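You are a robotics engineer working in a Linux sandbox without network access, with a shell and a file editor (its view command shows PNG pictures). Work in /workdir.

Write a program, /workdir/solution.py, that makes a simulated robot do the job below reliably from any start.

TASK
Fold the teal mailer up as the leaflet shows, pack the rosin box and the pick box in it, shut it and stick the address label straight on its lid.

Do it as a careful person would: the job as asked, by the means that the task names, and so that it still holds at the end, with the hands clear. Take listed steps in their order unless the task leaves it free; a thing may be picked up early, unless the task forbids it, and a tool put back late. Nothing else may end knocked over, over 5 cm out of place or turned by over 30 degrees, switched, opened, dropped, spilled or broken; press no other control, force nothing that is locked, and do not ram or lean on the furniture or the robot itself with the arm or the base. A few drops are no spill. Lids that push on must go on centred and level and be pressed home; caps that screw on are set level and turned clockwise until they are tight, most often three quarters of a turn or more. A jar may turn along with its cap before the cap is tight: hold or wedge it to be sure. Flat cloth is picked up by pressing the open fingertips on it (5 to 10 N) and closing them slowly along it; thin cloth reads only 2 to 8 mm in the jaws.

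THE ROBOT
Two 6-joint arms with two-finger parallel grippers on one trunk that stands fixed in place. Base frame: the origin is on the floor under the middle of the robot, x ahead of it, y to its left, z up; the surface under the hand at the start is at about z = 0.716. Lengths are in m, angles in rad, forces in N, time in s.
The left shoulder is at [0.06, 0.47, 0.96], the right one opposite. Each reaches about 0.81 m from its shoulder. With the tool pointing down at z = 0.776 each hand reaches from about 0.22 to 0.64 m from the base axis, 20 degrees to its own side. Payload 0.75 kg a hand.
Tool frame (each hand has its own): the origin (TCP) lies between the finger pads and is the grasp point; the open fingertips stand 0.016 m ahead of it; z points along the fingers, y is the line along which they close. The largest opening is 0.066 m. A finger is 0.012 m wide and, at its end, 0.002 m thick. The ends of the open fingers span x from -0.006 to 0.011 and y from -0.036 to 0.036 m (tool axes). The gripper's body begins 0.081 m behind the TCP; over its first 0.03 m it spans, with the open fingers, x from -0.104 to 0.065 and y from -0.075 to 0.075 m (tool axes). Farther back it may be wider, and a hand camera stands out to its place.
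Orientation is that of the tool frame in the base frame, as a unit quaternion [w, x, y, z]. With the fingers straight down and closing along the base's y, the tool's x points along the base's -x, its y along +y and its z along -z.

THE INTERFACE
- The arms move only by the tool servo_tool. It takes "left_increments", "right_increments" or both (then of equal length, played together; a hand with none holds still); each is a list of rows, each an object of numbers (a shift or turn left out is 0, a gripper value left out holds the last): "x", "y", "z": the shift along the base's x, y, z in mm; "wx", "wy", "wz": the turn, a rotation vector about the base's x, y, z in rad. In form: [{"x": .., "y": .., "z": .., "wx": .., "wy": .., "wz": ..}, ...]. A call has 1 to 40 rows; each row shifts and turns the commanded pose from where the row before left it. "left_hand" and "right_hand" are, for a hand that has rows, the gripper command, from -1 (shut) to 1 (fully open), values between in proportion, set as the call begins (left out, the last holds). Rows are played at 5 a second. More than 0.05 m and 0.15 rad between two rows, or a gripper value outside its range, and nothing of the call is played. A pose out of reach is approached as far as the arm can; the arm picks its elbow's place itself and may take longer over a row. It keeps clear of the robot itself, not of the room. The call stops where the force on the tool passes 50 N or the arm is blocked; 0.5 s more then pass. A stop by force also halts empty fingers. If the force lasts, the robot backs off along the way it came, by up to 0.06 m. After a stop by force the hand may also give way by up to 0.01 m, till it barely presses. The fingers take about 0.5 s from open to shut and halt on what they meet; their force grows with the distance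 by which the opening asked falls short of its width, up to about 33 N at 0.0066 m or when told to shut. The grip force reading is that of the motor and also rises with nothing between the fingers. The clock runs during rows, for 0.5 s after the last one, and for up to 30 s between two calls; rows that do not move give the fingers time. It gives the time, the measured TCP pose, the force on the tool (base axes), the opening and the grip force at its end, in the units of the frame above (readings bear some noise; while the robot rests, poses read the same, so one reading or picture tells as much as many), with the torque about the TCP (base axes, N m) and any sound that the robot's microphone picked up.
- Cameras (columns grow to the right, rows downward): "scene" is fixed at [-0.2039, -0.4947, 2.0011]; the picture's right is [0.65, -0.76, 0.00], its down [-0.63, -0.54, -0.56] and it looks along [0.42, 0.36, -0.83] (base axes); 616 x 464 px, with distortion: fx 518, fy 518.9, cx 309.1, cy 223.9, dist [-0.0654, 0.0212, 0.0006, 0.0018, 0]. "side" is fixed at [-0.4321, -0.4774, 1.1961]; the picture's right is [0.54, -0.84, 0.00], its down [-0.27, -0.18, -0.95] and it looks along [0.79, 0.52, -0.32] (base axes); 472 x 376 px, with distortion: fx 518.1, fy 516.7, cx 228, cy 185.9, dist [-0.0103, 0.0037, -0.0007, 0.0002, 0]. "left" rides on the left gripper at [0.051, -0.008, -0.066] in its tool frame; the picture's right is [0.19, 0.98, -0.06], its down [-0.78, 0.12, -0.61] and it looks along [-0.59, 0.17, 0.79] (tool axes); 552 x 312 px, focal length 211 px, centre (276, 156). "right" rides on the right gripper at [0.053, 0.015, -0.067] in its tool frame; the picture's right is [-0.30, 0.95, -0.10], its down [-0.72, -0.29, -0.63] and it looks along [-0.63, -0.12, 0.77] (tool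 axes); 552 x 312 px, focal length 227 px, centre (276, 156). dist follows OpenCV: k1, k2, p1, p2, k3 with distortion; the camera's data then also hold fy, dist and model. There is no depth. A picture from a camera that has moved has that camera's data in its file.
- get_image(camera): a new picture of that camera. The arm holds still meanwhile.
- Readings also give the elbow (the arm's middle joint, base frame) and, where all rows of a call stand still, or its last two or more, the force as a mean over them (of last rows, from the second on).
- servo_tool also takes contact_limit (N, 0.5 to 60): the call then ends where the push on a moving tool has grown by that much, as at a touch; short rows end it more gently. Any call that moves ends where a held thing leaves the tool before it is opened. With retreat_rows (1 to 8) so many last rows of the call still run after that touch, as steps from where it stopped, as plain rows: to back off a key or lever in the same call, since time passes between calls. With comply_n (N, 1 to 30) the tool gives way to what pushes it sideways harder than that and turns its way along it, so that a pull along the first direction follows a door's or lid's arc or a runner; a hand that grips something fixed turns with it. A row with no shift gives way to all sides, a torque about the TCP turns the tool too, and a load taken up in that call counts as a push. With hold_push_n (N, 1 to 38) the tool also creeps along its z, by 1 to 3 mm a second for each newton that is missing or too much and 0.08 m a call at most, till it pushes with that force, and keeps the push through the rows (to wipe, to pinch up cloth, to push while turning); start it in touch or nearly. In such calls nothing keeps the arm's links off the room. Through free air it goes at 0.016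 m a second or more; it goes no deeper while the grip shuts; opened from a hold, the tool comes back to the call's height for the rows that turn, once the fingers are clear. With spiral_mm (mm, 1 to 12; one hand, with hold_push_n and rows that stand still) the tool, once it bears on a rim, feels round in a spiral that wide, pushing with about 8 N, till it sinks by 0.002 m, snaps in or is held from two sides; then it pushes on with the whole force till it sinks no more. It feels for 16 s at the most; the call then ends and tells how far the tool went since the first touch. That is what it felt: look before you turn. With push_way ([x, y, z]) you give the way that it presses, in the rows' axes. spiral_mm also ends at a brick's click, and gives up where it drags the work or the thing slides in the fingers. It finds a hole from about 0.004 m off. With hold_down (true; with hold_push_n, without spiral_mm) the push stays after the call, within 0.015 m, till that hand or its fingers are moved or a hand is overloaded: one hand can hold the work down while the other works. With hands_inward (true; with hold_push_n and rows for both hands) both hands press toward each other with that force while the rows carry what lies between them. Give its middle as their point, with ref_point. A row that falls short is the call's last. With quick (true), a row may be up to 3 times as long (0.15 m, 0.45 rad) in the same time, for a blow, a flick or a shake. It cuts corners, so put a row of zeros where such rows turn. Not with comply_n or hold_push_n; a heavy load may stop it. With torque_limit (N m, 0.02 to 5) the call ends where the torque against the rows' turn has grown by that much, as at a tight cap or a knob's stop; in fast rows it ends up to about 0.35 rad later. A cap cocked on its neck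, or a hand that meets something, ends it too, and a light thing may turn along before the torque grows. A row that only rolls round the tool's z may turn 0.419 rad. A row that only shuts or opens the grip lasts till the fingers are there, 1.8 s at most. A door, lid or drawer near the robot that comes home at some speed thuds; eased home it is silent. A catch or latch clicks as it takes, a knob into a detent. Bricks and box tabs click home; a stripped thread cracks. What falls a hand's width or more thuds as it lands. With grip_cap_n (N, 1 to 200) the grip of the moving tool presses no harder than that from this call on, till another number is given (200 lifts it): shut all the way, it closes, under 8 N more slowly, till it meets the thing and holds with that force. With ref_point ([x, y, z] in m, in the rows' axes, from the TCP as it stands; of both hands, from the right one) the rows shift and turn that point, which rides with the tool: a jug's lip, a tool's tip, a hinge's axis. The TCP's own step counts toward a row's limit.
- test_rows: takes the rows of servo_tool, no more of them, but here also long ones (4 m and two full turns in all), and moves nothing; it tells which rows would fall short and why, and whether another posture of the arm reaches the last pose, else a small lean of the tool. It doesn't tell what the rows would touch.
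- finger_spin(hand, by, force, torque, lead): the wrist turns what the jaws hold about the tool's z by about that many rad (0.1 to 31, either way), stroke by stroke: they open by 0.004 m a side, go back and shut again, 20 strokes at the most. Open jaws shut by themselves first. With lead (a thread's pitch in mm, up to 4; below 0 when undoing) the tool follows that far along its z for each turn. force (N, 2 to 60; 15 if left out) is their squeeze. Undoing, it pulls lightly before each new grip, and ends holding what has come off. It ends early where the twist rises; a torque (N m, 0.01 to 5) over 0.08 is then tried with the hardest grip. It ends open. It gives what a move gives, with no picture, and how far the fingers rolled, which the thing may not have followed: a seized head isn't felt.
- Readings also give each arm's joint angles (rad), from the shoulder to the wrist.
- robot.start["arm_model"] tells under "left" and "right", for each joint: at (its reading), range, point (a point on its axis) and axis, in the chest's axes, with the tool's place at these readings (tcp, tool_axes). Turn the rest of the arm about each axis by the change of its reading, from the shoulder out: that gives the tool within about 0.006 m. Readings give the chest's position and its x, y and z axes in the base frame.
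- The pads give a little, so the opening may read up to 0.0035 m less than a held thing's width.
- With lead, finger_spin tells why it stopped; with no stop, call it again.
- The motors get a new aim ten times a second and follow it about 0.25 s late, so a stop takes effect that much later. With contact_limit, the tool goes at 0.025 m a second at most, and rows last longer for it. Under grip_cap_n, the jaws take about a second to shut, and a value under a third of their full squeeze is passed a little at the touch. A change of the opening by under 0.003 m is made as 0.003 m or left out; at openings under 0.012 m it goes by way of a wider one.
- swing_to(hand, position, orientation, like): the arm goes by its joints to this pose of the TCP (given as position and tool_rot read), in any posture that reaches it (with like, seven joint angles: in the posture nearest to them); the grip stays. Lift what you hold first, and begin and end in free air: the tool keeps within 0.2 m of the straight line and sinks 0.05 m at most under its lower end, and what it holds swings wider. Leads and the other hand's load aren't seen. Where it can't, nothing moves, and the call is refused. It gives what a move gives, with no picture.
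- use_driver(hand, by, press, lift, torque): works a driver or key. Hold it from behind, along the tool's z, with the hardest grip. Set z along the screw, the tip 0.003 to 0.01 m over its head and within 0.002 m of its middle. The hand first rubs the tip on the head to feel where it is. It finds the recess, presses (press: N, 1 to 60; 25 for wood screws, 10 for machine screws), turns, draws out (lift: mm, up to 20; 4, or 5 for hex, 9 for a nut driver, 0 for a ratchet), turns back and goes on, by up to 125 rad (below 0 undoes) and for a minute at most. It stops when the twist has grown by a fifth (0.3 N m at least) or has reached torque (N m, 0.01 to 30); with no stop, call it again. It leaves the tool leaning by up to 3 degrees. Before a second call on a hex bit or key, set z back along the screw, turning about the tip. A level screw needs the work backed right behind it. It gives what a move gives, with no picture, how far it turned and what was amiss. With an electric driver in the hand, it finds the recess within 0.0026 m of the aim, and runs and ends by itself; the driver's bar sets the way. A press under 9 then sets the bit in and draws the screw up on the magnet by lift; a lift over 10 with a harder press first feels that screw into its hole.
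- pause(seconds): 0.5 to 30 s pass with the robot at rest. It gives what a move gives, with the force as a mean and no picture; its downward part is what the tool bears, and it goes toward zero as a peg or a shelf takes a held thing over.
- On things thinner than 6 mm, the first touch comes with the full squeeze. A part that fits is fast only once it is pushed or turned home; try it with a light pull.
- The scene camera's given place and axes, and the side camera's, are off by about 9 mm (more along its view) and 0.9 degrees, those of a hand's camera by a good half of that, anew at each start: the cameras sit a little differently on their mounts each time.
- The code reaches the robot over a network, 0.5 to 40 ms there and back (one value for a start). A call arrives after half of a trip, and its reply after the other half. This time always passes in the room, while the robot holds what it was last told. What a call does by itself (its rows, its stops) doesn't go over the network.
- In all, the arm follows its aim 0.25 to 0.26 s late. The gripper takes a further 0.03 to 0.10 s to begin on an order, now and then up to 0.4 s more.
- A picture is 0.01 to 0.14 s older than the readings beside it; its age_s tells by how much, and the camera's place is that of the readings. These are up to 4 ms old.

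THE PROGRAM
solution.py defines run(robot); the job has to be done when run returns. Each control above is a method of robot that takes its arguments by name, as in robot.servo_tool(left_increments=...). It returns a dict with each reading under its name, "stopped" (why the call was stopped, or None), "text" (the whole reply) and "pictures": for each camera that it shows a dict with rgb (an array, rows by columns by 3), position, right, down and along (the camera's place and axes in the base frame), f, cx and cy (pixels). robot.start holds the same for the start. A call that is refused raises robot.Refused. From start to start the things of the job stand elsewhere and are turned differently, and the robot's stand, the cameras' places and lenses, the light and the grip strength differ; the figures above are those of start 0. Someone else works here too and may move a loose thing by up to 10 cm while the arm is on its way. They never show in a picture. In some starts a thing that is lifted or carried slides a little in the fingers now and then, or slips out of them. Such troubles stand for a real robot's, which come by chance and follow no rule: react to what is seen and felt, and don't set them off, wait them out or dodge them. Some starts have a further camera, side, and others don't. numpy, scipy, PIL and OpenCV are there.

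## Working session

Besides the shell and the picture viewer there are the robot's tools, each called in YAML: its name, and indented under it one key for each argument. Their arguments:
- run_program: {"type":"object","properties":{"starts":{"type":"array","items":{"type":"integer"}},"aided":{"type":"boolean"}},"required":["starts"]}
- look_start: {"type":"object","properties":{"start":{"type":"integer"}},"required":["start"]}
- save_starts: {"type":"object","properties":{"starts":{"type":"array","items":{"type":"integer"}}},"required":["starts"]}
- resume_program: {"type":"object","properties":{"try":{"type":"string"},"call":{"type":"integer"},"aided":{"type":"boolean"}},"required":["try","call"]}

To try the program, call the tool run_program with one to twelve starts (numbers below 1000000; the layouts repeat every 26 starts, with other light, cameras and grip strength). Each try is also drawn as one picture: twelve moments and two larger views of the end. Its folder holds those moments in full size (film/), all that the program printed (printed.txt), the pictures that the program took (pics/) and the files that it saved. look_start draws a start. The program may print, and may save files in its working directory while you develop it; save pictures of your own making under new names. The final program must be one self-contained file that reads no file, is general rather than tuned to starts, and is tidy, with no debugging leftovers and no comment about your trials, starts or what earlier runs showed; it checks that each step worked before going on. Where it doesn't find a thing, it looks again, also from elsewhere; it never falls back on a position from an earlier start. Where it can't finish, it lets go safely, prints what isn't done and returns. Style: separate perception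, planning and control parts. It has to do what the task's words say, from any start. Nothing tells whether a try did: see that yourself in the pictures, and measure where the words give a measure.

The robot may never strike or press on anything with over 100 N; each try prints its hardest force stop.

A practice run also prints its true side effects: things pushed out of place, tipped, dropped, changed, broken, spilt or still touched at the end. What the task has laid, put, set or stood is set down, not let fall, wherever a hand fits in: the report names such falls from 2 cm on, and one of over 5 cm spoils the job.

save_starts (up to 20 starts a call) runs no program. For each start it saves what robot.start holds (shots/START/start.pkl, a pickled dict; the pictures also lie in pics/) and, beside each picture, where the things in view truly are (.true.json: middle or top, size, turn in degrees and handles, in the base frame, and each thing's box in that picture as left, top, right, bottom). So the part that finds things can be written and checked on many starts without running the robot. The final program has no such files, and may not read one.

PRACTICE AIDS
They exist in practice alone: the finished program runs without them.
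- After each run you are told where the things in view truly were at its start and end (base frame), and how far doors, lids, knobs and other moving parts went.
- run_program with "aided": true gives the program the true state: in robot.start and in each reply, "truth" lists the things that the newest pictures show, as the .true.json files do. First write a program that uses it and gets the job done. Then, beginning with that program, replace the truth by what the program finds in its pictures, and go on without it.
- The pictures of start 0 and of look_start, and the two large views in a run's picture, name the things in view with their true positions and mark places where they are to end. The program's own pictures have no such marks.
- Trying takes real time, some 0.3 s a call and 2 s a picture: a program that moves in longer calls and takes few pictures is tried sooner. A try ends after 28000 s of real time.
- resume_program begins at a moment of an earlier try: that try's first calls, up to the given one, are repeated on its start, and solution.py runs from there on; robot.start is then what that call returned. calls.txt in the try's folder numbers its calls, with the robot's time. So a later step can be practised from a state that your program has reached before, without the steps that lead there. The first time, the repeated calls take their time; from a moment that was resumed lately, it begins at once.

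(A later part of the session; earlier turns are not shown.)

View /workdir/v/a.png

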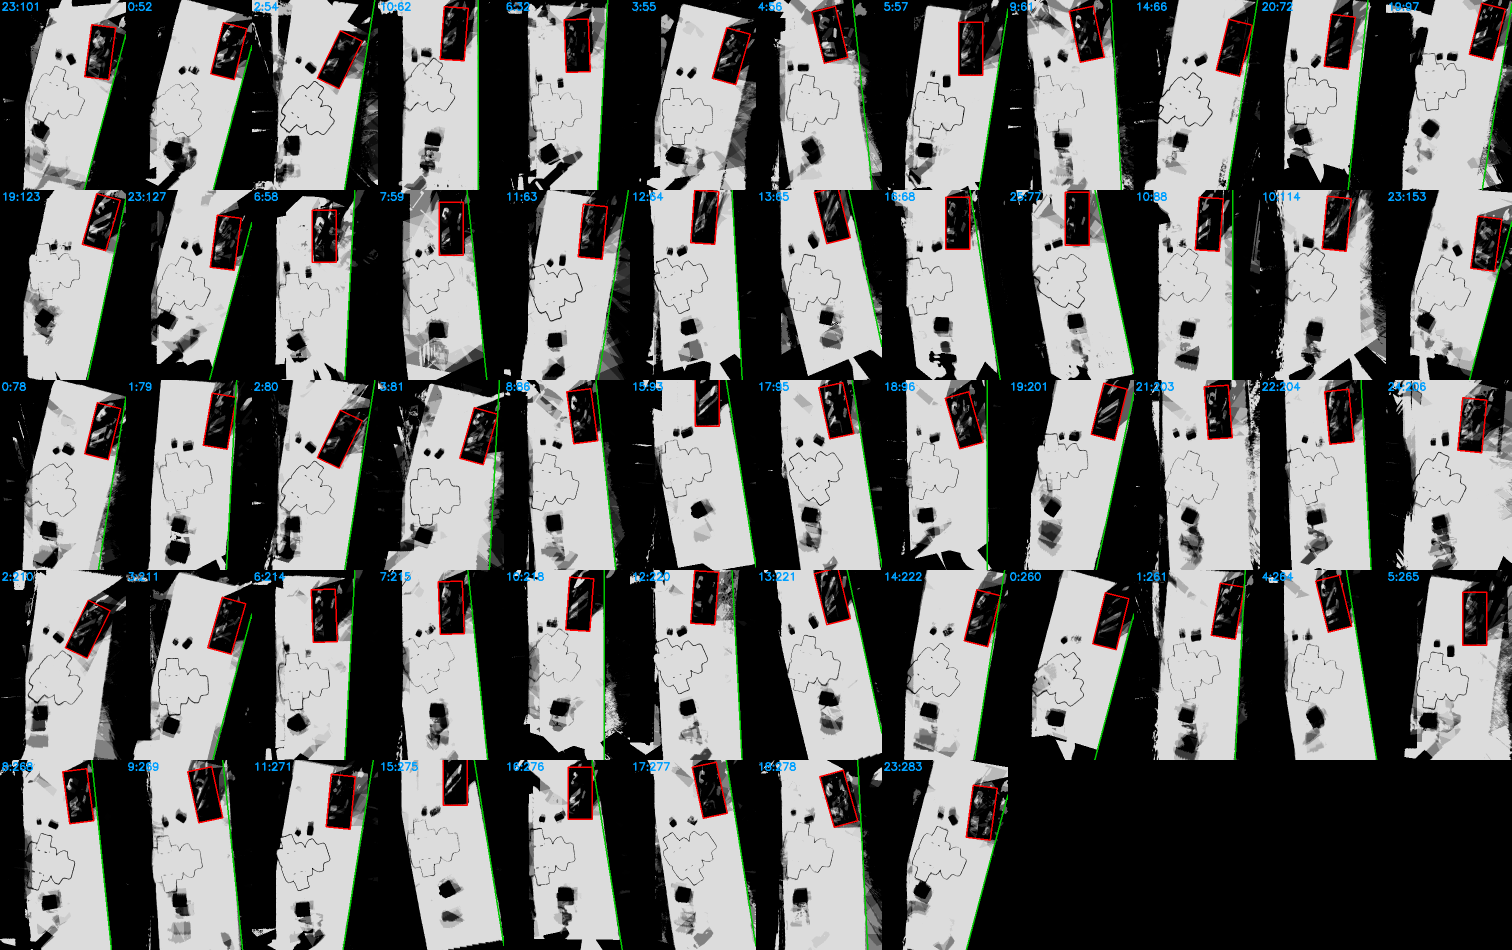

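```bash
cd /workdir && cat src/e_planning.py
```

```text
# ======================================================================================
# Planning
# ======================================================================================

SIDE = {"left": -1, "right": 1}
OTHER = {"left": "right", "right": "left"}


class Place:
    """A fingertip pose in the mailer's frame, written for the right hand (mm, degrees).

    The left hand takes the mirror image. Upright, the fingers close along y, with the camera
    outward; twist turns the camera toward the front; then the hand leans outward by out and
    toward the front by fore, and swings round toward the front by swing. The point lies aside of the fingers' middle along their closing
    line: +33 is the far finger's tip when fully open. There the hand presses down, inward and
    toward the front with so many newtons.
    """

    def __init__(self, x, y, z, out=0.0, fore=0.0, twist=0.0, aside=0.0, swing=0.0, press=0.0, inward=0.0, forward=0.0):
        self.values = dict(x=x, y=y, z=z, out=out, fore=fore, twist=twist, aside=aside, swing=swing,
                           press=press, inward=inward, forward=forward)

    def but(self, **changes):
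        return Place(**{**self.values, **changes})

    def moved(self, **changes):
        return self.but(**{key: self.values[key] + change for key, change in changes.items()})

    def pose(self, hand):
        x, y, z, out, fore, twist, aside, swing, *_ = self.values.values()
        turn = rotation(-EZ * swing * DEG) @ rotation(EX * fore * DEG) @ rotation(EY * out * DEG) @ rotation(-EZ * twist * DEG)
        mirror = np.array([SIDE[hand], 1, 1])
        camera, fingers = mirror * turn[:, 0], -mirror * turn[:, 2]
        return Pose(mirror * ([x, y, z] - aside * turn[:, 1]) * MM, np.c_[camera, cross(fingers, camera), fingers])

    def wrench(self, hand):
        """Force, and torque about the middle of the fingertips."""
        force = -np.array([SIDE[hand] * self.values["inward"], self.values["forward"], self.values["press"]])
        return np.array([force, cross(self.but(aside=0).pose(hand).p - self.pose(hand).p, force)])


def polar(radius, degrees):
    return radius * np.array([np.cos(degrees * DEG), np.sin(degrees * DEG)])


class Sweep:
    """The room that hands and card take up during some work, in the frame of the thing worked on."""

    def __init__(self, tracks, card=(), cell=12 * MM):
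        """tracks: for each hand, its fingertip poses with the opening at each; card: further points."""
        self.tools, points = {}, [np.reshape(card, (-1, 3))]
        for hand, track in tracks.items():
            self.tools[hand] = [pose * TIP.inverse() for pose, _ in track]
            for (before, _), (pose, opening) in zip(track[:1] + track, track):
                twist, hull = pose.twist_to(before), hand_hull(opening)
                steps = int(np.linalg.norm(twist[:3]) / 0.02 + np.linalg.norm(twist[3:]) / 0.2) + 1
                points += [pose.nudged(twist * step / steps)(hull) for step in range(steps)]
        points = np.vstack(points)
        points = points[points[:, 2].argsort()]
        self.points = points[np.unique(np.round(points[:, :2] / cell), axis=0, return_index=True)[1]]

    @staticmethod
    def of(hand, places, opening):
        return Sweep({hand: [(place.pose(hand), opening * MM) for place in places]}, cell=4 * MM)


class Obstacle:
    """An upright block on the table; its front may lean back."""

    def __init__(self, pose, size, slant=0.0):
        self.to_own, self.size, self.slant = pose.inverse(), size, slant

    def distance(self, points):
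        x, y, z = np.moveaxis(self.to_own(points), -1, 0)
        width, depth, height = self.size
        front = z * np.sin(self.slant) - (y + depth / 2) * np.cos(self.slant)
        gaps = np.array([np.abs(x) - width / 2, np.maximum(y - depth / 2, front), z - height])
        return np.linalg.norm(np.maximum(gaps, 0), axis=0) + np.minimum(gaps.max(axis=0), 0)


class Room:
    """Judges where work can be done."""

    def __init__(self, world, things):
        self.world = world
        shapes = {"stand": (STAND, STAND_SLANT), "feeder": (FEEDER,), **{name: (size,) for name, size in BOXES.items()}}
        self.obstacles = {name: Obstacle(pose, *shapes[name]) for name, pose in things.items() if name in shapes}
        self.obstacles["robot's deck"] = Obstacle(Pose(), DECK)
        for hand, arm in world.arms.items():
            self.obstacles[f"{hand} arm's foot"] = Obstacle(Pose(arm.points[0] * EY), (2 * 0.156, 0.19, 0.905))
        if "feeder" in things:
            self.obstacles["label"] = Obstacle(things["feeder"] * LABEL_ON_FEEDER, (*LABEL, 0))
        if "wall" in things:
            self.obstacles["wall"] = Obstacle(things["wall"] * Pose(EY / 2), (3, 1, 1))

    def margins(self, sweep, frames, without=()):
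        """With the sweep in each of the frames: the room to spare to each obstacle and to each arm's limits."""
        origins, turns = np.array([frame.p for frame in frames])[:, None], np.array([frame.R for frame in frames])
        points = origins + sweep.points @ turns.transpose(0, 2, 1)
        margins = {name: obstacle.distance(points).min(axis=1) for name, obstacle in self.obstacles.items() if name not in without}
        for hand, tools in sweep.tools.items():
            positions = origins + np.array([tool.p for tool in tools]) @ turns.transpose(0, 2, 1)
            margins[hand] = 0.1 * self.world.arms[hand].ease(positions, turns[:, None] @ [tool.R for tool in tools]).min(axis=1)
        return margins

    def margin(self, sweep, frames, without=()):
        return np.min(list(self.margins(sweep, frames, without).values()), axis=0)


def way_between(start, goal):
    return [start.toward(goal, share) for share in np.linspace(0, 1, 7)]


def apart(pose, other):
    """How far the mailer's edges are from each other in two poses."""
    return np.linalg.norm(pose.twist_to(other) * [1, 1, 0, 0, 0, 0.15])


WORK_ROOM = 16 * MM
DRAG_ROOM = 22 * MM


def plan_stations(room, sweeps, drags, failures=0):
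    """Where the mailer should lie for each of the coming steps (None: where it is), and which hand does it.

    For each step, sweeps has its sweep for each hand that may do it, and drags has each hand's choice of sweeps
    in sliding the mailer before it. Tight places are weighed against more sliding;
    the first step wants more room after each of its failures.
    """
    def tightness(margins, enough):
        return (np.maximum(enough - np.max(margins, axis=0), 0) / (9 * MM)) ** 2

    here = room.world.mailer
    stations = [here] + [Pose([x, y, here.p[2]]).turned(yaw * DEG) for x in np.arange(0.31, 0.42, 0.015)
                         for y in np.arange(-0.12, 0.125, 0.02) for yaw in range(-114, -65, 8)]
    spots = np.array([np.r_[station.p[:2], 0.25 * station.yaw] for station in stations])
    sliding = 1 + 5 * np.linalg.norm(spots - spots[:, None], axis=2) - np.eye(len(stations))
    awkward = 8 * np.sum((spots - [0.375, 0, -np.pi / 8]) ** 2, axis=1)
    cost, choices = 0, []
    for options, choices_of_hands in zip(sweeps[::-1], drags[::-1]):
        margins = np.array([room.margin(sweep, stations, BOXES) for sweep in options.values()])
        cramped = sum(tightness([room.margin(sweep, stations, BOXES) for sweep in choice], DRAG_ROOM) for choice in choices_of_hands)
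        wanted = WORK_ROOM * (1 + failures / 2 * (options is sweeps[0]))
        total = sliding + (sliding > 0) * (cramped + cramped[:, None]) + cost + awkward + tightness(margins, wanted)
        cost = total.min(axis=1)
        choices.insert(0, (total.argmin(axis=1), np.array(list(options))[margins.argmax(axis=0)]))
    plan, at = [], 0
    for best_next, best_hand in choices:
        plan.append((None if best_next[at] == at else stations[best_next[at]], str(best_hand[best_next[at]])))
        at = best_next[at]
    return plan


def plan_slide(room, goal):
    """The stations by which the mailer slides to the goal clear of the other things."""
    here, card = room.world.mailer, Sweep({}, card_points(room.world.creases))
    if room.margin(card, way_between(here, goal)[1:], BOXES).min() > 8 * MM:
        return [goal]

    def worth(via):
        frames = way_between(here, via)[1:] + way_between(via, goal)
        return min(room.margin(card, frames, BOXES).min(), 12 * MM) - 0.03 * np.linalg.norm(via.p - (here.p + goal.p) / 2)

    shifts = np.linspace(-0.06, 0.06, 5)
    return [max((Pose((here.p + goal.p) / 2 + [x, y, 0], here.toward(goal, share).R)
                 for x in shifts for y in shifts for share in (0.5, 0.1, 0.9)), key=worth), goal]


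def roomiest(room, hand, options, frames, enough):
    """Of a hand's options (places, opening), the first with room enough in all the frames, else the least tight."""
    return max(options, key=lambda option: min(room.margin(Sweep.of(hand, *option), frames).min(), enough))


BOX_GRIP = Place(0, 0, 7, fore=10, twist=-90)
BOX_LIFT = 32


def plan_box_grip(room, name, pose, hands=HANDS):
    """The room to spare, the hand and the way round in which a box is best taken."""
    frames = [pose.turned(turn * DEG) for turn in ((0, 180, 90, 270) if BOXES[name][0] == BOXES[name][1] else (0, 180))]
    options = []
    for hand in hands:
        margins = room.margin(Sweep.of(hand, [BOX_GRIP, BOX_GRIP.moved(z=120)], BOXES[name][0] / MM + 18), frames, [name])
        options += [(min(margin, 20 * MM), hand, frame) for margin, frame in zip(margins, frames)]
    return max(options, key=lambda option: option[0])


def work_area(world, plan, sweeps):
    """Points low over the table that the mailer or a hand will pass."""
    here, card, points = world.mailer, Sweep({}, card_points(world.creases)).points, []
    for (station, hand), options in zip(plan, sweeps):
        if station:
            points += [frame(card) for frame in way_between(here, station)]
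        here = station or here
        points.append(here(options[hand].points))
    points = np.vstack(points)
    return cKDTree(points[points[:, 2] < world.table + 35 * MM, :2])


def plan_parking(room, bench, busy, name, hand, start):
    """The nearest spot of bare table outside the work area to which the hand can carry a box."""
    bare = (bench.bare > 0) | (np.linalg.norm(bench.chart.points - start.p, axis=2) < 0.06)
    spots = bench.chart.points[::4, ::4][cv2.blur(bare.astype(np.float32), (25, 25))[::4, ::4] > 0.97]
    spots = spots[(busy.query(spots[:, :2])[0] > 0.085) & (np.linalg.norm(spots - start.p, axis=1) < 0.45)]
    frames = [Pose(spot, start.R).turned(turn * DEG) for spot in spots for turn in (0, -40, 40, -80, 80)]
    if not frames:
        return None
    margins = room.margin(Sweep.of(hand, [BOX_GRIP, BOX_GRIP.moved(z=120)], 66), frames, [name])
    margins = np.minimum(margins, room.margin(Sweep({}, rectangle(BOXES[name], 0.015)), frames, [name]))
    costs = [np.linalg.norm(start.twist_to(frame) * [1, 1, 1, 0, 0, 0.1]) for frame in frames] - 30 * np.minimum(margins, 20 * MM)

    def carrying_room(frame):
        track = [(each * BOX_GRIP.moved(z=BOX_LIFT).pose(hand), FULL_OPENING) for each in way_between(start, frame)[1:]]
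        return min(room.margin(Sweep({hand: track}), [Pose()], BOXES)[0], 8 * MM)

    return max((frames[index] for index in costs.argsort()[:40]), key=carrying_room)


LABEL_GRIPS = [Place(18, -36, 0, out=out, twist=90, swing=swing) for out, swing in ((70, 18), (62, 9), (48, 3), (42, 18))]
LABEL_VIEWS = [Place(-10, -10, 75, fore=-8, twist=90), Place(45, -5, 65, out=46, fore=-10, twist=90),
               Place(20, 10, 75, out=32, fore=-14, twist=90), Place(40, -45, 45, out=38, twist=90, swing=24),
               Place(55, -42, 38, out=52, twist=90, swing=16)]


def plan_label_views(room, hand, label):
    """The two best places that the hand can look at the label from."""
    return sorted(LABEL_VIEWS, key=lambda place: -min(room.margin(Sweep.of(hand, [place], 66), [label])[0], 16 * MM))[:2]


def label_approach(grip):
    x, y = polar(28, -grip.values["swing"])
    return grip.moved(x=1.6 * x, y=1.6 * y, z=45), grip.moved(x=x, y=y, z=3), grip


def plan_label_grip(room, feeder, enough=20 * MM):
    """Whether a hand gets at the label past the robot's deck; that hand, and its flattest grip that does."""
    options = [(hand, grip) for grip in LABEL_GRIPS for hand in sorted(HANDS, key=lambda hand: SIDE[hand] * feeder.p[1])]
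    margins = [room.margin(Sweep.of(hand, label_approach(grip), 20), [feeder * LABEL_ON_FEEDER], ("feeder", "label", *BOXES))[0]
               for hand, grip in options]
    return max(margins) > 0.8 * enough, *options[np.minimum(margins, enough).argmax()]


def plan_nudge(room, hand, feeder):
    """The poses through which a push on its near corner swings the feeder: a little beyond the first where the label can be taken."""
    arc = [feeder * Pose.about(-0.16 * SIDE[hand] * EX, EZ, SIDE[hand] * angle * DEG) for angle in range(0, 23, 2)]
    return arc[:4 + next((i for i, pose in enumerate(arc) if plan_label_grip(room, pose)[0]), len(arc))]
```

```bash
cd /workdir && sed -n 1,440p src/f_skills.py
```

```text
# ======================================================================================
# Skills: what the hands do
# ======================================================================================

ASIDE = Place(300, -85, 260)
PARKED = Place(225, -72, 150, out=12, fore=10, twist=20)
BITE = 57.5         # an opening (mm) a little short of a flap's length, so that a finger that slips stops soon
HOLD_FORCE = 38     # as the robot reads it, with the joints' friction
HOLD_FLOOR = Place(40, -15, 5, out=44)
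HOLD_MIDDLE = Place(0, 15, 5, out=44)
HOLD_FLAP = Place(146, 0, 5, out=44)
HOLD_WALL = Place(72, -12, 69, out=74)
HOLD_RIM = Place(86.5, -4, 69, out=60)
BOX_SEATS = {"pick box": Pose([27 * MM, 1 * MM, CARD / 2]), "rosin box": Pose([-29 * MM, 1 * MM, CARD / 2])}
LABEL_SEAT = Pose([18 * MM, 1 * MM, 64.5 * MM])
LABEL_WATCH = Place(18, 0, 75)


class Hands:
    """Moves the hands through places in a frame: the mailer's, unless another is given."""

    def __init__(self, world, arms):
        self.world, self.arms, self.bench, self.frame = world, arms, None, None

    @property
    def room(self):
        return Room(self.world, self.bench.things)

    def at(self, frame):
        twin = copy.copy(self)
        twin.frame = frame
        return twin

    def ahead(self, x=0.385, y=0.0):
        """The hands in the frame that a mailer lying square in front of the robot would have."""
        return self.at(Pose([x, y, self.world.mailer.p[2]]).turned(-np.pi / 2))

    def poses(self, hand, places):
        return [(self.frame or self.world.mailer) * place.pose(hand) for place in places]

    def go(self, hand, *places, opening=None, **options):
        turn = (self.frame or self.world.mailer).R
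        self.arms.move({hand: self.poses(hand, places)}, push={hand: [(place.wrench(hand) @ turn.T).ravel() for place in places]},
                       grip=None if opening is None else {hand: opening * MM}, **options)

    def fly(self, hand, first, *places, opening=None, **options):
        poses = self.poses(hand, (first, *places))
        self.arms.move({hand: self.arms.swing(hand, poses[0]) + poses[1:]}, speed=0.2, free=True,
                       grip=None if opening is None else {hand: opening * MM}, **options)

    def settle(self, hand, *places, within=1.5, opening=None, **options):
        self.arms.reach({hand: self.poses(hand, places)}, within * MM,
                        grip=None if opening is None else {hand: opening * MM}, **options)

    def park(self):
        for hand in HANDS:
            options = [([PARKED.moved(x=x, y=y)], 66) for x, y in ((0, 0), (-40, -40), (40, 0), (0, 50), (-70, -70))]
            self.fly(hand, *roomiest(self.room, hand, options, [self.world.mailer], 10 * MM)[0], opening=66)

    def give_way(self, hand, frame):
        """Draw an idle hand aside, if the other would meet it when working in the frame."""
        outward = 0.26 - SIDE[hand] * frame.p[1]
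        if outward > -SIDE[hand] * self.world.tip(hand).p[1]:
            self.ahead().fly(hand, ASIDE.but(x=outward / MM))

    def point(self, hand, place):
        """Where the point of the hand that the place speaks of is now (mailer's frame, mm, as for the right hand)."""
        on_hand = place.pose(hand).inverse()(place.but(aside=0).pose(hand).p)
        return (self.world.mailer.inverse() * self.world.tip(hand))(on_hand) * [SIDE[hand], 1, 1] / MM

    def grip(self, hand, opening, **options):
        return self.arms.grip(hand, opening * MM, **options) / MM

    def force(self, hand):
        return self.arms.force(hand)

    def wait(self, seconds):
        self.arms.robot.pause(seconds=seconds)

    def clicks(self):
        return self.arms.heard.count("click")

    def survey(self, *hands, guesses=()):
        """Find the mailer and its creases anew, with the fixed cameras and those of these hands."""
        views = [self.arms.look(camera) for camera in (*self.world.fixed, *hands)]
        raised = ["front"] if self.angle("front") > 15 else []
        raised += ["back", "lid", "tuck", "left wing", "right wing"] if self.angle("back") > 15 else []
        guesses = [{name: self.angle(name) for name in raised} | guess for guess in ({}, *guesses)]
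        self.check(self.world.find_mailer(views, list(filter(None, guesses))), "the mailer does not look as it should")
        return views

    def aim(self, hand):
        """A last look before the hand touches the mailer."""
        before = self.world.mailer
        self.survey(hand)
        self.check(apart(before, self.world.mailer) < 25 * MM, "the mailer has moved")

    def expect(self, degrees, spread=8):
        self.world.assume_creases(degrees, spread)

    def angle(self, crease):
        return self.world.creases[crease] / DEG

    def check(self, condition, complaint):
        if not condition:
            raise Trouble(complaint)


class Folding(Hands):
    """The folding steps. Each begins and ends with both hands parked beside the mailer."""

    def stands(self, side):
        return bool(self.angle(side + " outer") > 70)

    def hold_place(self, hand):
        return HOLD_WALL if self.stands(hand) else HOLD_FLAP

    @staticmethod
    def above(place):
        return place.moved(x=60, y=-15, z=30) if place.values["z"] > 50 else place.moved(x=5, z=100)

    def hold(self, hand, place=None):
        place = place or self.hold_place(hand)
        self.fly(hand, self.above(place), place.moved(z=10), opening=50 if place is HOLD_WALL else 60)
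        press = 10
        self.go(hand, place, place.but(press=press), speed=0.04)
        self.check(self.point(hand, place)[2] < place.values["z"] + 12, "the holding hand met something on its way down")
        for _ in range(2):
            press += (HOLD_FORCE - self.force(hand)) / 2.5
            self.go(hand, place.but(press=press))

    def unhold(self, hand, place=None):
        place = place or self.hold_place(hand)
        self.go(hand, place, place.moved(z=5), place.moved(z=15), self.above(place))
        self.fly(hand, PARKED, opening=66)

    def let_go(self, hand, held=None):
        self.fly(hand, PARKED, opening=66)
        self.unhold(OTHER[hand], held)

    def pinch(self, bias, hand, pivot, lean, way, force=23):
        """One finger presses at the pivot, the other bites a flat flap's edge and lifts it. Returns whether it held.

        The hand leans onto the biting finger by bias degrees, so that it gets the whole edge.
        """
        def leaning(angle, opening=66, press=0):
            return pivot.but(**{lean: way * angle}, press=press, aside=np.sign(pivot.values["aside"]) * opening / 2)

        self.fly(hand, pivot.moved(z=100), pivot.moved(z=30), opening=66)
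        self.aim(hand)
        self.settle(hand, pivot.moved(z=5))
        self.go(hand, pivot, pivot.but(press=16), speed=0.03)
        card = self.point(hand, pivot)[2]
        self.go(hand, leaning(-4.2, press=16))
        table = self.point(hand, leaning(0, -66))[2]
        level = np.clip((table - card - CARD / MM) / 132 / DEG, -3, -2.2) - bias
        self.go(hand, leaning(level, press=15), leaning(level, press=force))
        self.grip(hand, BITE, grip_cap_n=9)
        lifting = [leaning(level + lift, 61, force + lift) for lift in np.arange(0.3, 2, 0.3)]
        axis, to_edge = ("y", way) if lean == "fore" else ("x", 1)
        pivot = pivot.moved(**{axis: -3 * to_edge})
        self.go(hand, *lifting, *[leaning(angle, 61, force + 1) for angle in range(23)])
        opening = self.grip(hand, BITE)
        clear = leaning(22).moved(z=6, **{axis: 11 * to_edge})
        self.go(hand, leaning(22, press=8), leaning(22), leaning(22).moved(z=3), clear, clear.moved(z=54), opening=66, grip_cap_n=200)
        return BITE + 0.7 < opening < 64.5

    def pinch_up(self, *how):
        """Raise a flat flap by the few degrees that let a finger under it."""
        for bias in (0.4, 0.8, 0.6, 0.5):
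            if self.pinch(bias, *how):
                break

    def raise_back_wall(self, hand):
        """Hook a finger behind the back ear and lift the wall by it, close to the ear's root so that the ear does not fold."""
        self.hold(OTHER[hand], HOLD_FLOOR)
        if self.angle("back") < 10:
            self.pinch_up(hand, Place(100, 51.3, 1.5, aside=-33), "fore", 1, 30)
            self.expect({"back": 4, hand + " back ear": 0}, 3)
        raised = self.angle("back")
        reach, height = polar(65.2, raised)
        hook = Place(107, 54 + reach, max(height - 10, -1), out=5, fore=-6, aside=27)
        self.fly(hand, hook.moved(z=60), hook.moved(z=40), opening=54)
        self.aim(hand)
        self.settle(hand, hook.moved(z=15), hook.moved(z=3))
        bite = hook.moved(x=-7, y=-9, forward=2.5)
        path = [hook.but(press=3), hook.moved(x=-4, y=-2), hook.moved(x=-7, y=-4, inward=0.5), bite, bite.moved(z=1)]
        for angle in np.linspace(raised + 11, 88, 7):
            fore = max(-6, angle - 68)
            reach, height = polar(61, angle) - polar(np.interp(angle, (45, 75), (2, 7)), 85 + fore)
            path.append(bite.but(y=51 + reach, z=height, fore=fore, out=np.interp(angle, (15, 60), (5, 22)),
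                                 press=np.interp(angle, (50, 80), (0, 2.5))))
        self.go(hand, *path)
        self.wait(6)
        back = [place.moved(y=1, z=4).but(forward=0) for place in path[:-5:-1]]
        self.go(hand, *back, back[-1].moved(x=8, z=31), back[-1].moved(x=70, y=-30, z=71))
        self.expect({hand + " back ear": 10})
        self.let_go(hand, HOLD_FLOOR)

    @staticmethod
    def pushing_front(angle):
        reach, height = polar(61, angle) - polar(13, max(angle, 60)) - polar(1.5, angle + 90)
        return Place(-5, -52 - reach, height, out=8, fore=np.interp(angle, (30, 150), (5, 30)), aside=-22)

    def raise_front_wall(self, hand):
        """Hook a finger before the wall and lift it, near the holding hand so that the blank does not swivel."""
        if self.angle("front") < 10:
            self.pinch_up(hand, Place(99, -51.3, 1.5, aside=33), "fore", -1)
            self.expect({"front": 6}, 4)
        raised = self.angle("front")
        reach, height = polar(61, raised)
        hook = Place(55, -60.3 - reach, max(height - 13, -1), out=8, fore=5, aside=-33)
        path = [self.pushing_front(angle).but(x=55, aside=-33, forward=-1) for angle in np.linspace(raised + 19, 85, 7)]
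        self.fly(hand, hook.moved(x=45, z=60), opening=66)
        self.hold(OTHER[hand], HOLD_MIDDLE)
        self.fly(hand, hook.moved(z=60))
        self.aim(hand)
        self.settle(hand, hook.moved(z=20), hook.moved(z=3))
        self.go(hand, hook.but(press=3), hook.moved(y=12, forward=-1.5), *path, speed=0.1)
        self.wait(4)
        self.go(hand, path[-1].but(y=-70, z=55), path[-1].but(y=-78, z=75), path[-1].but(x=150, y=-80, z=100), speed=0.1)
        self.let_go(hand, HOLD_MIDDLE)

    def fold_back_wall(self, hand):
        def pushing(angle):
            reach, height = polar(np.interp(angle, (45, 110), (90, 63)), angle) - polar(4, angle + 90)
            return Place(np.interp(angle, (45, 110), (66, 71)), 54 + reach, height, out=np.interp(angle, (130, 160), (66, 58)))

        self.hold(OTHER[hand])
        behind = pushing(45).but(y=180, z=32, out=64)
        self.fly(hand, behind.moved(x=120, y=-60, z=70), opening=0)
        self.aim(hand)
        self.go(hand, behind.moved(x=85, z=10), behind, free=True)
        self.go(hand, behind.but(y=155, z=58), *map(pushing, np.linspace(45, 163, 14)), pushing(163).but(press=4))
        self.wait(20)
        self.go(hand, *map(pushing, np.linspace(150, 75, 7)), pushing(75).moved(y=35), pushing(75).moved(x=110, y=35, z=20))
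        self.expect({"left back ear": -15, "right back ear": -15})
        self.expect({"lid": 0, "tuck": 0, "left wing": 0, "right wing": 0}, 3)
        self.let_go(hand)

    def fold_front_wall(self, hand):
        pushing = self.pushing_front
        self.hold(OTHER[hand])
        for _ in range(3):
            raised = min(self.angle("front"), 70)
            before, start = self.world.mailer, pushing(raised).moved(y=-14)
            self.fly(hand, start.but(z=85), opening=44)
            self.aim(hand)
            self.settle(hand, start.moved(z=20), start.moved(z=3))
            self.go(hand, start, *map(pushing, np.arange(raised, 136, 10)), speed=0.1)
            self.go(hand, *map(pushing, range(140, 166, 5)), *[pushing(165).but(press=press) for press in (1, 2, 3, 4)])
            self.wait(12)
            self.go(hand, *map(pushing, range(165, 94, -10)), pushing(85).but(y=-70, z=55), pushing(85).but(y=-78, z=75),
                    pushing(85).but(x=100, y=-80, z=100), speed=0.15)
            self.expect({"front": 87, "left front ear": -20, "right front ear": -20}, 12)
            self.survey(hand, guesses=[{"front": 45}])
            if before.inverse()(self.world.mailer.p)[1] < 14 * MM:   # else the mailer gave way, and the push fell short
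                break
        self.let_go(hand)

    def fold_ears(self, hand):
        self.hold(OTHER[hand])
        self.aim(hand)
        for end in (1, -1):
            track = ((36, -26, 10, 46), (39, 0, 11, 47), (34, 22, 19, 52), (25, 35, 26, 55), (12, 40, 32, 58),
                     (-3, 38, 35, 60), (-16, 31, 36, 61), (-23, 19, 37, 62))
            path = [Place(90 + x, end * (54 - y), z, out=out, aside=-24 * end) for x, y, z, out in track]
            start = path[0].but(x=100, y=106 * end, z=16, out=50, aside=0)
            self.fly(hand, start.moved(x=55, z=100), start.moved(x=30, z=50), start, opening=0)
            self.go(hand, start.but(x=115, y=96 * end), path[0].but(aside=0), path[1].but(aside=0))
            self.go(hand, path[2], opening=48)
            self.go(hand, *path[3:], speed=0.03)
            pinch = path[-1].but(y=end * 50, aside=0)
            self.go(hand, pinch, pinch, pinch, opening=9)
            self.wait(2)
            self.go(hand, *path[:2:-1], path[3].moved(x=22, z=15), path[3].moved(x=30, z=85), opening=48)
        self.expect({"front": 85, "back": 84}, 4)
        self.let_go(hand)

    def roll_side(self, hand):
        """Lift the side by its inner wall and press its top flat, so that all three creases keep some of their bend."""
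        def lifted(angle):
            lean = max(24 - angle, -28)
            reach, height = polar(70, angle + 1) + polar(36, 90 - lean)
            return hook.but(x=93.2 + reach, z=height, out=lean, twist=-90 + 0.08 * lean, aside=0)

        if self.angle(hand + " inner") < 45:
            self.pinch_up(hand, Place(159, 0, 1.5, twist=-90, aside=33), "out", -1)
            self.expect({hand + " inner": 6}, 4)
        hook = Place(227, -8, 3, out=4, fore=4.5, twist=-90, aside=-33)
        self.fly(hand, hook.moved(z=45), opening=66)
        self.hold(OTHER[hand])
        self.aim(hand)
        self.go(hand, hook, free=True)
        self.go(hand, *[hook.but(x=x, z=z) for x, z in ((216, 3), (211, 22), (200, 39))])
        self.go(hand, hook.but(x=191, z=44, out=10, aside=-16), opening=32)
        self.go(hand, lifted(8).but(out=12), lifted(8).but(out=12), opening=0)
        self.go(hand, *map(lifted, range(14, 79, 8)), speed=0.06)
        self.go(hand, lifted(70), lifted(62), lifted(62).moved(z=30), hook.but(x=240, y=-20, z=135), opening=50)
        top = Place(62, 15, 74, out=72)
        self.fly(hand, top.but(x=215, z=130, out=25), top.but(x=200, z=62, out=30), opening=14)
        self.go(hand, top.but(x=165, z=62, out=38), top.but(x=135, z=80, out=50), top.but(x=100, z=98, out=66), top.but(x=70, z=97), top.but(z=85, press=2),
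                top.but(press=10), speed=0.08)
        self.go(hand, top.but(z=68, press=20))
        self.wait(8)
        self.go(hand, top, top.moved(z=20), top.moved(x=80, z=50), top.moved(x=150, y=-30, z=70))
        self.expect({hand + " outer": 50, hand + " top": 53, hand + " inner": 36})
        self.survey(hand, guesses=[{hand + " outer": 0, hand + " top": 0}])
        self.check(self.angle(hand + " outer") > 25, "the side wall has slipped off the finger")

    def square_front(self, hand):
        """Nudge the front wall upright: if it leans out, its ears' corners prop up the side walls' tops."""
        nudge = Place(35, -53, 50, out=10, fore=10, aside=-22)
        self.fly(hand, nudge.but(x=120, y=-75, z=125), nudge.but(y=-78, z=90), nudge.but(y=-78), opening=44)
        self.go(hand, nudge, nudge, nudge.but(y=-70), speed=0.04)
        self.go(hand, nudge.but(y=-72, z=90), nudge.but(x=120, y=-70, z=125))

    def lock_side(self, hand):
        """Push the rolled side upright, squeeze its inner wall down against it and press the tabs home."""
        beside = Place(97.5, -3, 51, out=17, fore=8, twist=-90, aside=-25)

        def squeezing(lean, opening, depth):
            x, z = np.array([96, 64.5]) - polar(depth, 90 - lean) - polar(0.089 * depth * (lean < 0), -lean)
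            return beside.but(x=max(x, 97) if lean > 0 else x, z=z, out=lean, aside=-opening / 2)

        enough = 2 + 2 * self.stands(OTHER[hand])
        over, shut, astride = squeezing(-10, 50, 20), squeezing(-19, 21, 36), Place(89, -3, 32, out=-15, fore=8, twist=-90)
        if self.stands(hand):
            self.fly(hand, astride.but(x=130, y=-20, z=120, out=0), astride.but(z=80, out=0), over, opening=50)
        else:
            self.fly(hand, beside.but(x=228, z=129), beside.but(x=183, z=59), opening=50)
            self.go(hand, beside.but(x=138, z=48), beside.but(x=120), beside, beside.but(z=46), speed=0.06)
            self.go(hand, *[squeezing(lean, 50, 20) for lean in (12, 8, 4, 0, -5)], over)
        self.check(self.point(hand, over)[2] < over.values["z"] + 12, "a finger came down on the side wall")
        for lean, opening, depth in ((-24, 42, 32), (-24, 33, 34), (-22, 26, 35), (-19, 0, 36)):
            self.go(hand, squeezing(lean, max(opening, 21), depth), opening=opening)
        self.go(hand, shut, opening=0, grip_cap_n=8)
        for force in (12, 18, 23, 28, 33):
            if self.clicks() < enough:
                self.go(hand, shut.but(press=force, inward=-3))
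        self.go(hand, shut.moved(z=4))
        self.go(hand, astride, opening=40, grip_cap_n=200)
        self.go(hand, astride.but(z=45, out=-8), astride.but(z=80, out=0), astride.but(x=130, y=-20, z=120, out=0))
        self.check(self.clicks() >= enough, "the tabs did not click into their slots")

    def fold_side(self, hand):
        if self.angle(hand + " outer") < 25:
            self.roll_side(hand)
        else:
            self.hold(OTHER[hand])
            self.aim(hand)
        if not self.stands(OTHER[hand]):
            self.square_front(hand)
        self.lock_side(hand)
        self.expect({f"{hand} {end} ear": 90 for end in ("front", "back")}, 1)
        self.expect({"front": 89, "back": 89}, 2)
        self.let_go(hand)

    def fold_tuck(self, hand):
        """Take the tuck flap by its side edge and roll it over, leaving it springy enough to hold the lid shut."""
        self.hold(OTHER[hand])
        self.aim(hand)
        _, y, z = panel_poses(Pose(), self.world.creases)["tuck"](PANELS["tuck"].pivot) / MM
        first = max(0, self.angle("back") + self.angle("lid") + self.angle("tuck") - 90)

        def rolled(angle):
            up, ahead = polar(32, angle)
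            return Place(54, y - ahead, z + up, out=90, twist=180, fore=angle)

        self.fly(hand, rolled(first).but(x=150, y=0, z=230), rolled(first).but(x=105), opening=40)
        self.settle(hand, rolled(first))
        self.grip(hand, 0)
        self.go(hand, *[rolled(angle).moved(fore=min(angle, 12)) for angle in np.linspace(first + 10, 112, 11)], opening=0)
        self.go(hand, *map(rolled, np.linspace(102, 56, 6)))
        self.go(hand, rolled(56), rolled(56), rolled(56).but(x=100), rolled(56).moved(x=110, y=-30), opening=36)
        self.expect({hand + " wing": -8})
        self.expect({"lid": 0}, 4)
        self.let_go(hand)

    def fold_wing(self, hand):
        self.hold(OTHER[hand])
        self.aim(hand)
        _, y, z = panel_poses(Pose(), self.world.creases)["lid"]([0, 172 * MM, 0]) / MM
        track = ((42, 0), (37, 23), (27, 37), (13, 43), (-3, 41), (-17, 33), (-24, 20))
        path = [Place(82 + x, y - ahead, z, out=72, aside=-24) for x, ahead in track]
        start = path[0].but(y=y + 22, aside=0)
        self.fly(hand, start.moved(x=70, y=-50, z=20), start.moved(x=40), start, opening=0)
        self.go(hand, path[0].but(aside=0))
        self.go(hand, path[1], opening=48)
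        self.go(hand, *path[2:], speed=0.04)
        pinch = path[-1].but(y=y - 4, aside=0)
        self.go(hand, pinch, pinch, pinch, opening=9)
        self.wait(1)
        self.go(hand, *path[:2:-1], path[2], path[2].moved(x=50), opening=48)
        self.expect({"lid": 0}, 4)
        self.let_go(hand)

    def shut_lid(self, hand):
        """Bring the lid down with one fingertip on it and the other bending the tuck flap under."""
        def touching(lid, tuck):
            crease = np.array([54.0, 0]) + polar(63, self.angle("back")) + polar(104.7, 90 + lid)
            return (crease - polar(42, 90 + lid) + polar(1.5, lid),
                    crease + polar(37, 90 + lid + tuck) + polar(1.5, lid + tuck))

        def wedge(lid, tuck, opening):
            on_lid, on_tuck = touching(lid, tuck)
            lean = np.arctan2(*(on_lid - on_tuck)[::-1]) / DEG
            down, back = polar(np.interp(tuck, (55, 95), (1, 5)), lid) + polar(np.interp(lid, (0, 35), (0, 2.5)), lid - 90)
            return Place(0, *on_tuck, out=np.interp(lid, (0, 45), (28, 10)), fore=max(lean, -12), aside=-opening / 2,
                         press=down, forward=-back)

        def pressing(lid, fore, opening, press=4):
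            return Place(0, *touching(lid, 0)[0], out=10, fore=fore, aside=opening / 2, press=press)

        lid, tuck = self.angle("back") + self.angle("lid") - 90, self.angle("tuck")
        self.hold(OTHER[hand], HOLD_RIM)
        self.aim(hand)
        if lid < 63:
            low = max(40, lid)
            self.fly(hand, wedge(lid, tuck, 54).moved(x=120, y=-40, z=40), opening=54)
            self.settle(hand, wedge(lid, tuck, 54).moved(z=35), wedge(lid, tuck, 54).moved(z=8))
            self.go(hand, *[wedge(*angles, 54) for angles in np.linspace((lid, tuck), (low, 100), 8)], speed=0.04)
            self.go(hand, wedge(max(low, 48), 115, 46), opening=46)
            for angle in (55, 62, 69):
                self.go(hand, wedge(max(low, angle), 115, 46), speed=0.04)
            self.go(hand, pressing(71, 16, 54), opening=54)
        else:
            self.fly(hand, pressing(lid, -2, 54, 0).moved(z=40), opening=54)
        self.go(hand, pressing(75, -2, 60), opening=60)
        self.go(hand, *[pressing(angle, -2, 60) for angle in (80, 85, 90)], pressing(90, -2, 60, 16), speed=0.04)
        self.wait(5)
        self.go(hand, pressing(90, -2, 60, 0), pressing(85, -2, 60, 0), speed=0.02)
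        self.go(hand, pressing(90, -2, 60, 0).moved(z=70))
        self.let_go(hand, HOLD_RIM)
        self.expect({"tuck": 88, "left wing": 92, "right wing": 92}, 2)


class Handling(Folding):
    """Moves whole things: the mailer, the boxes and the label."""
```

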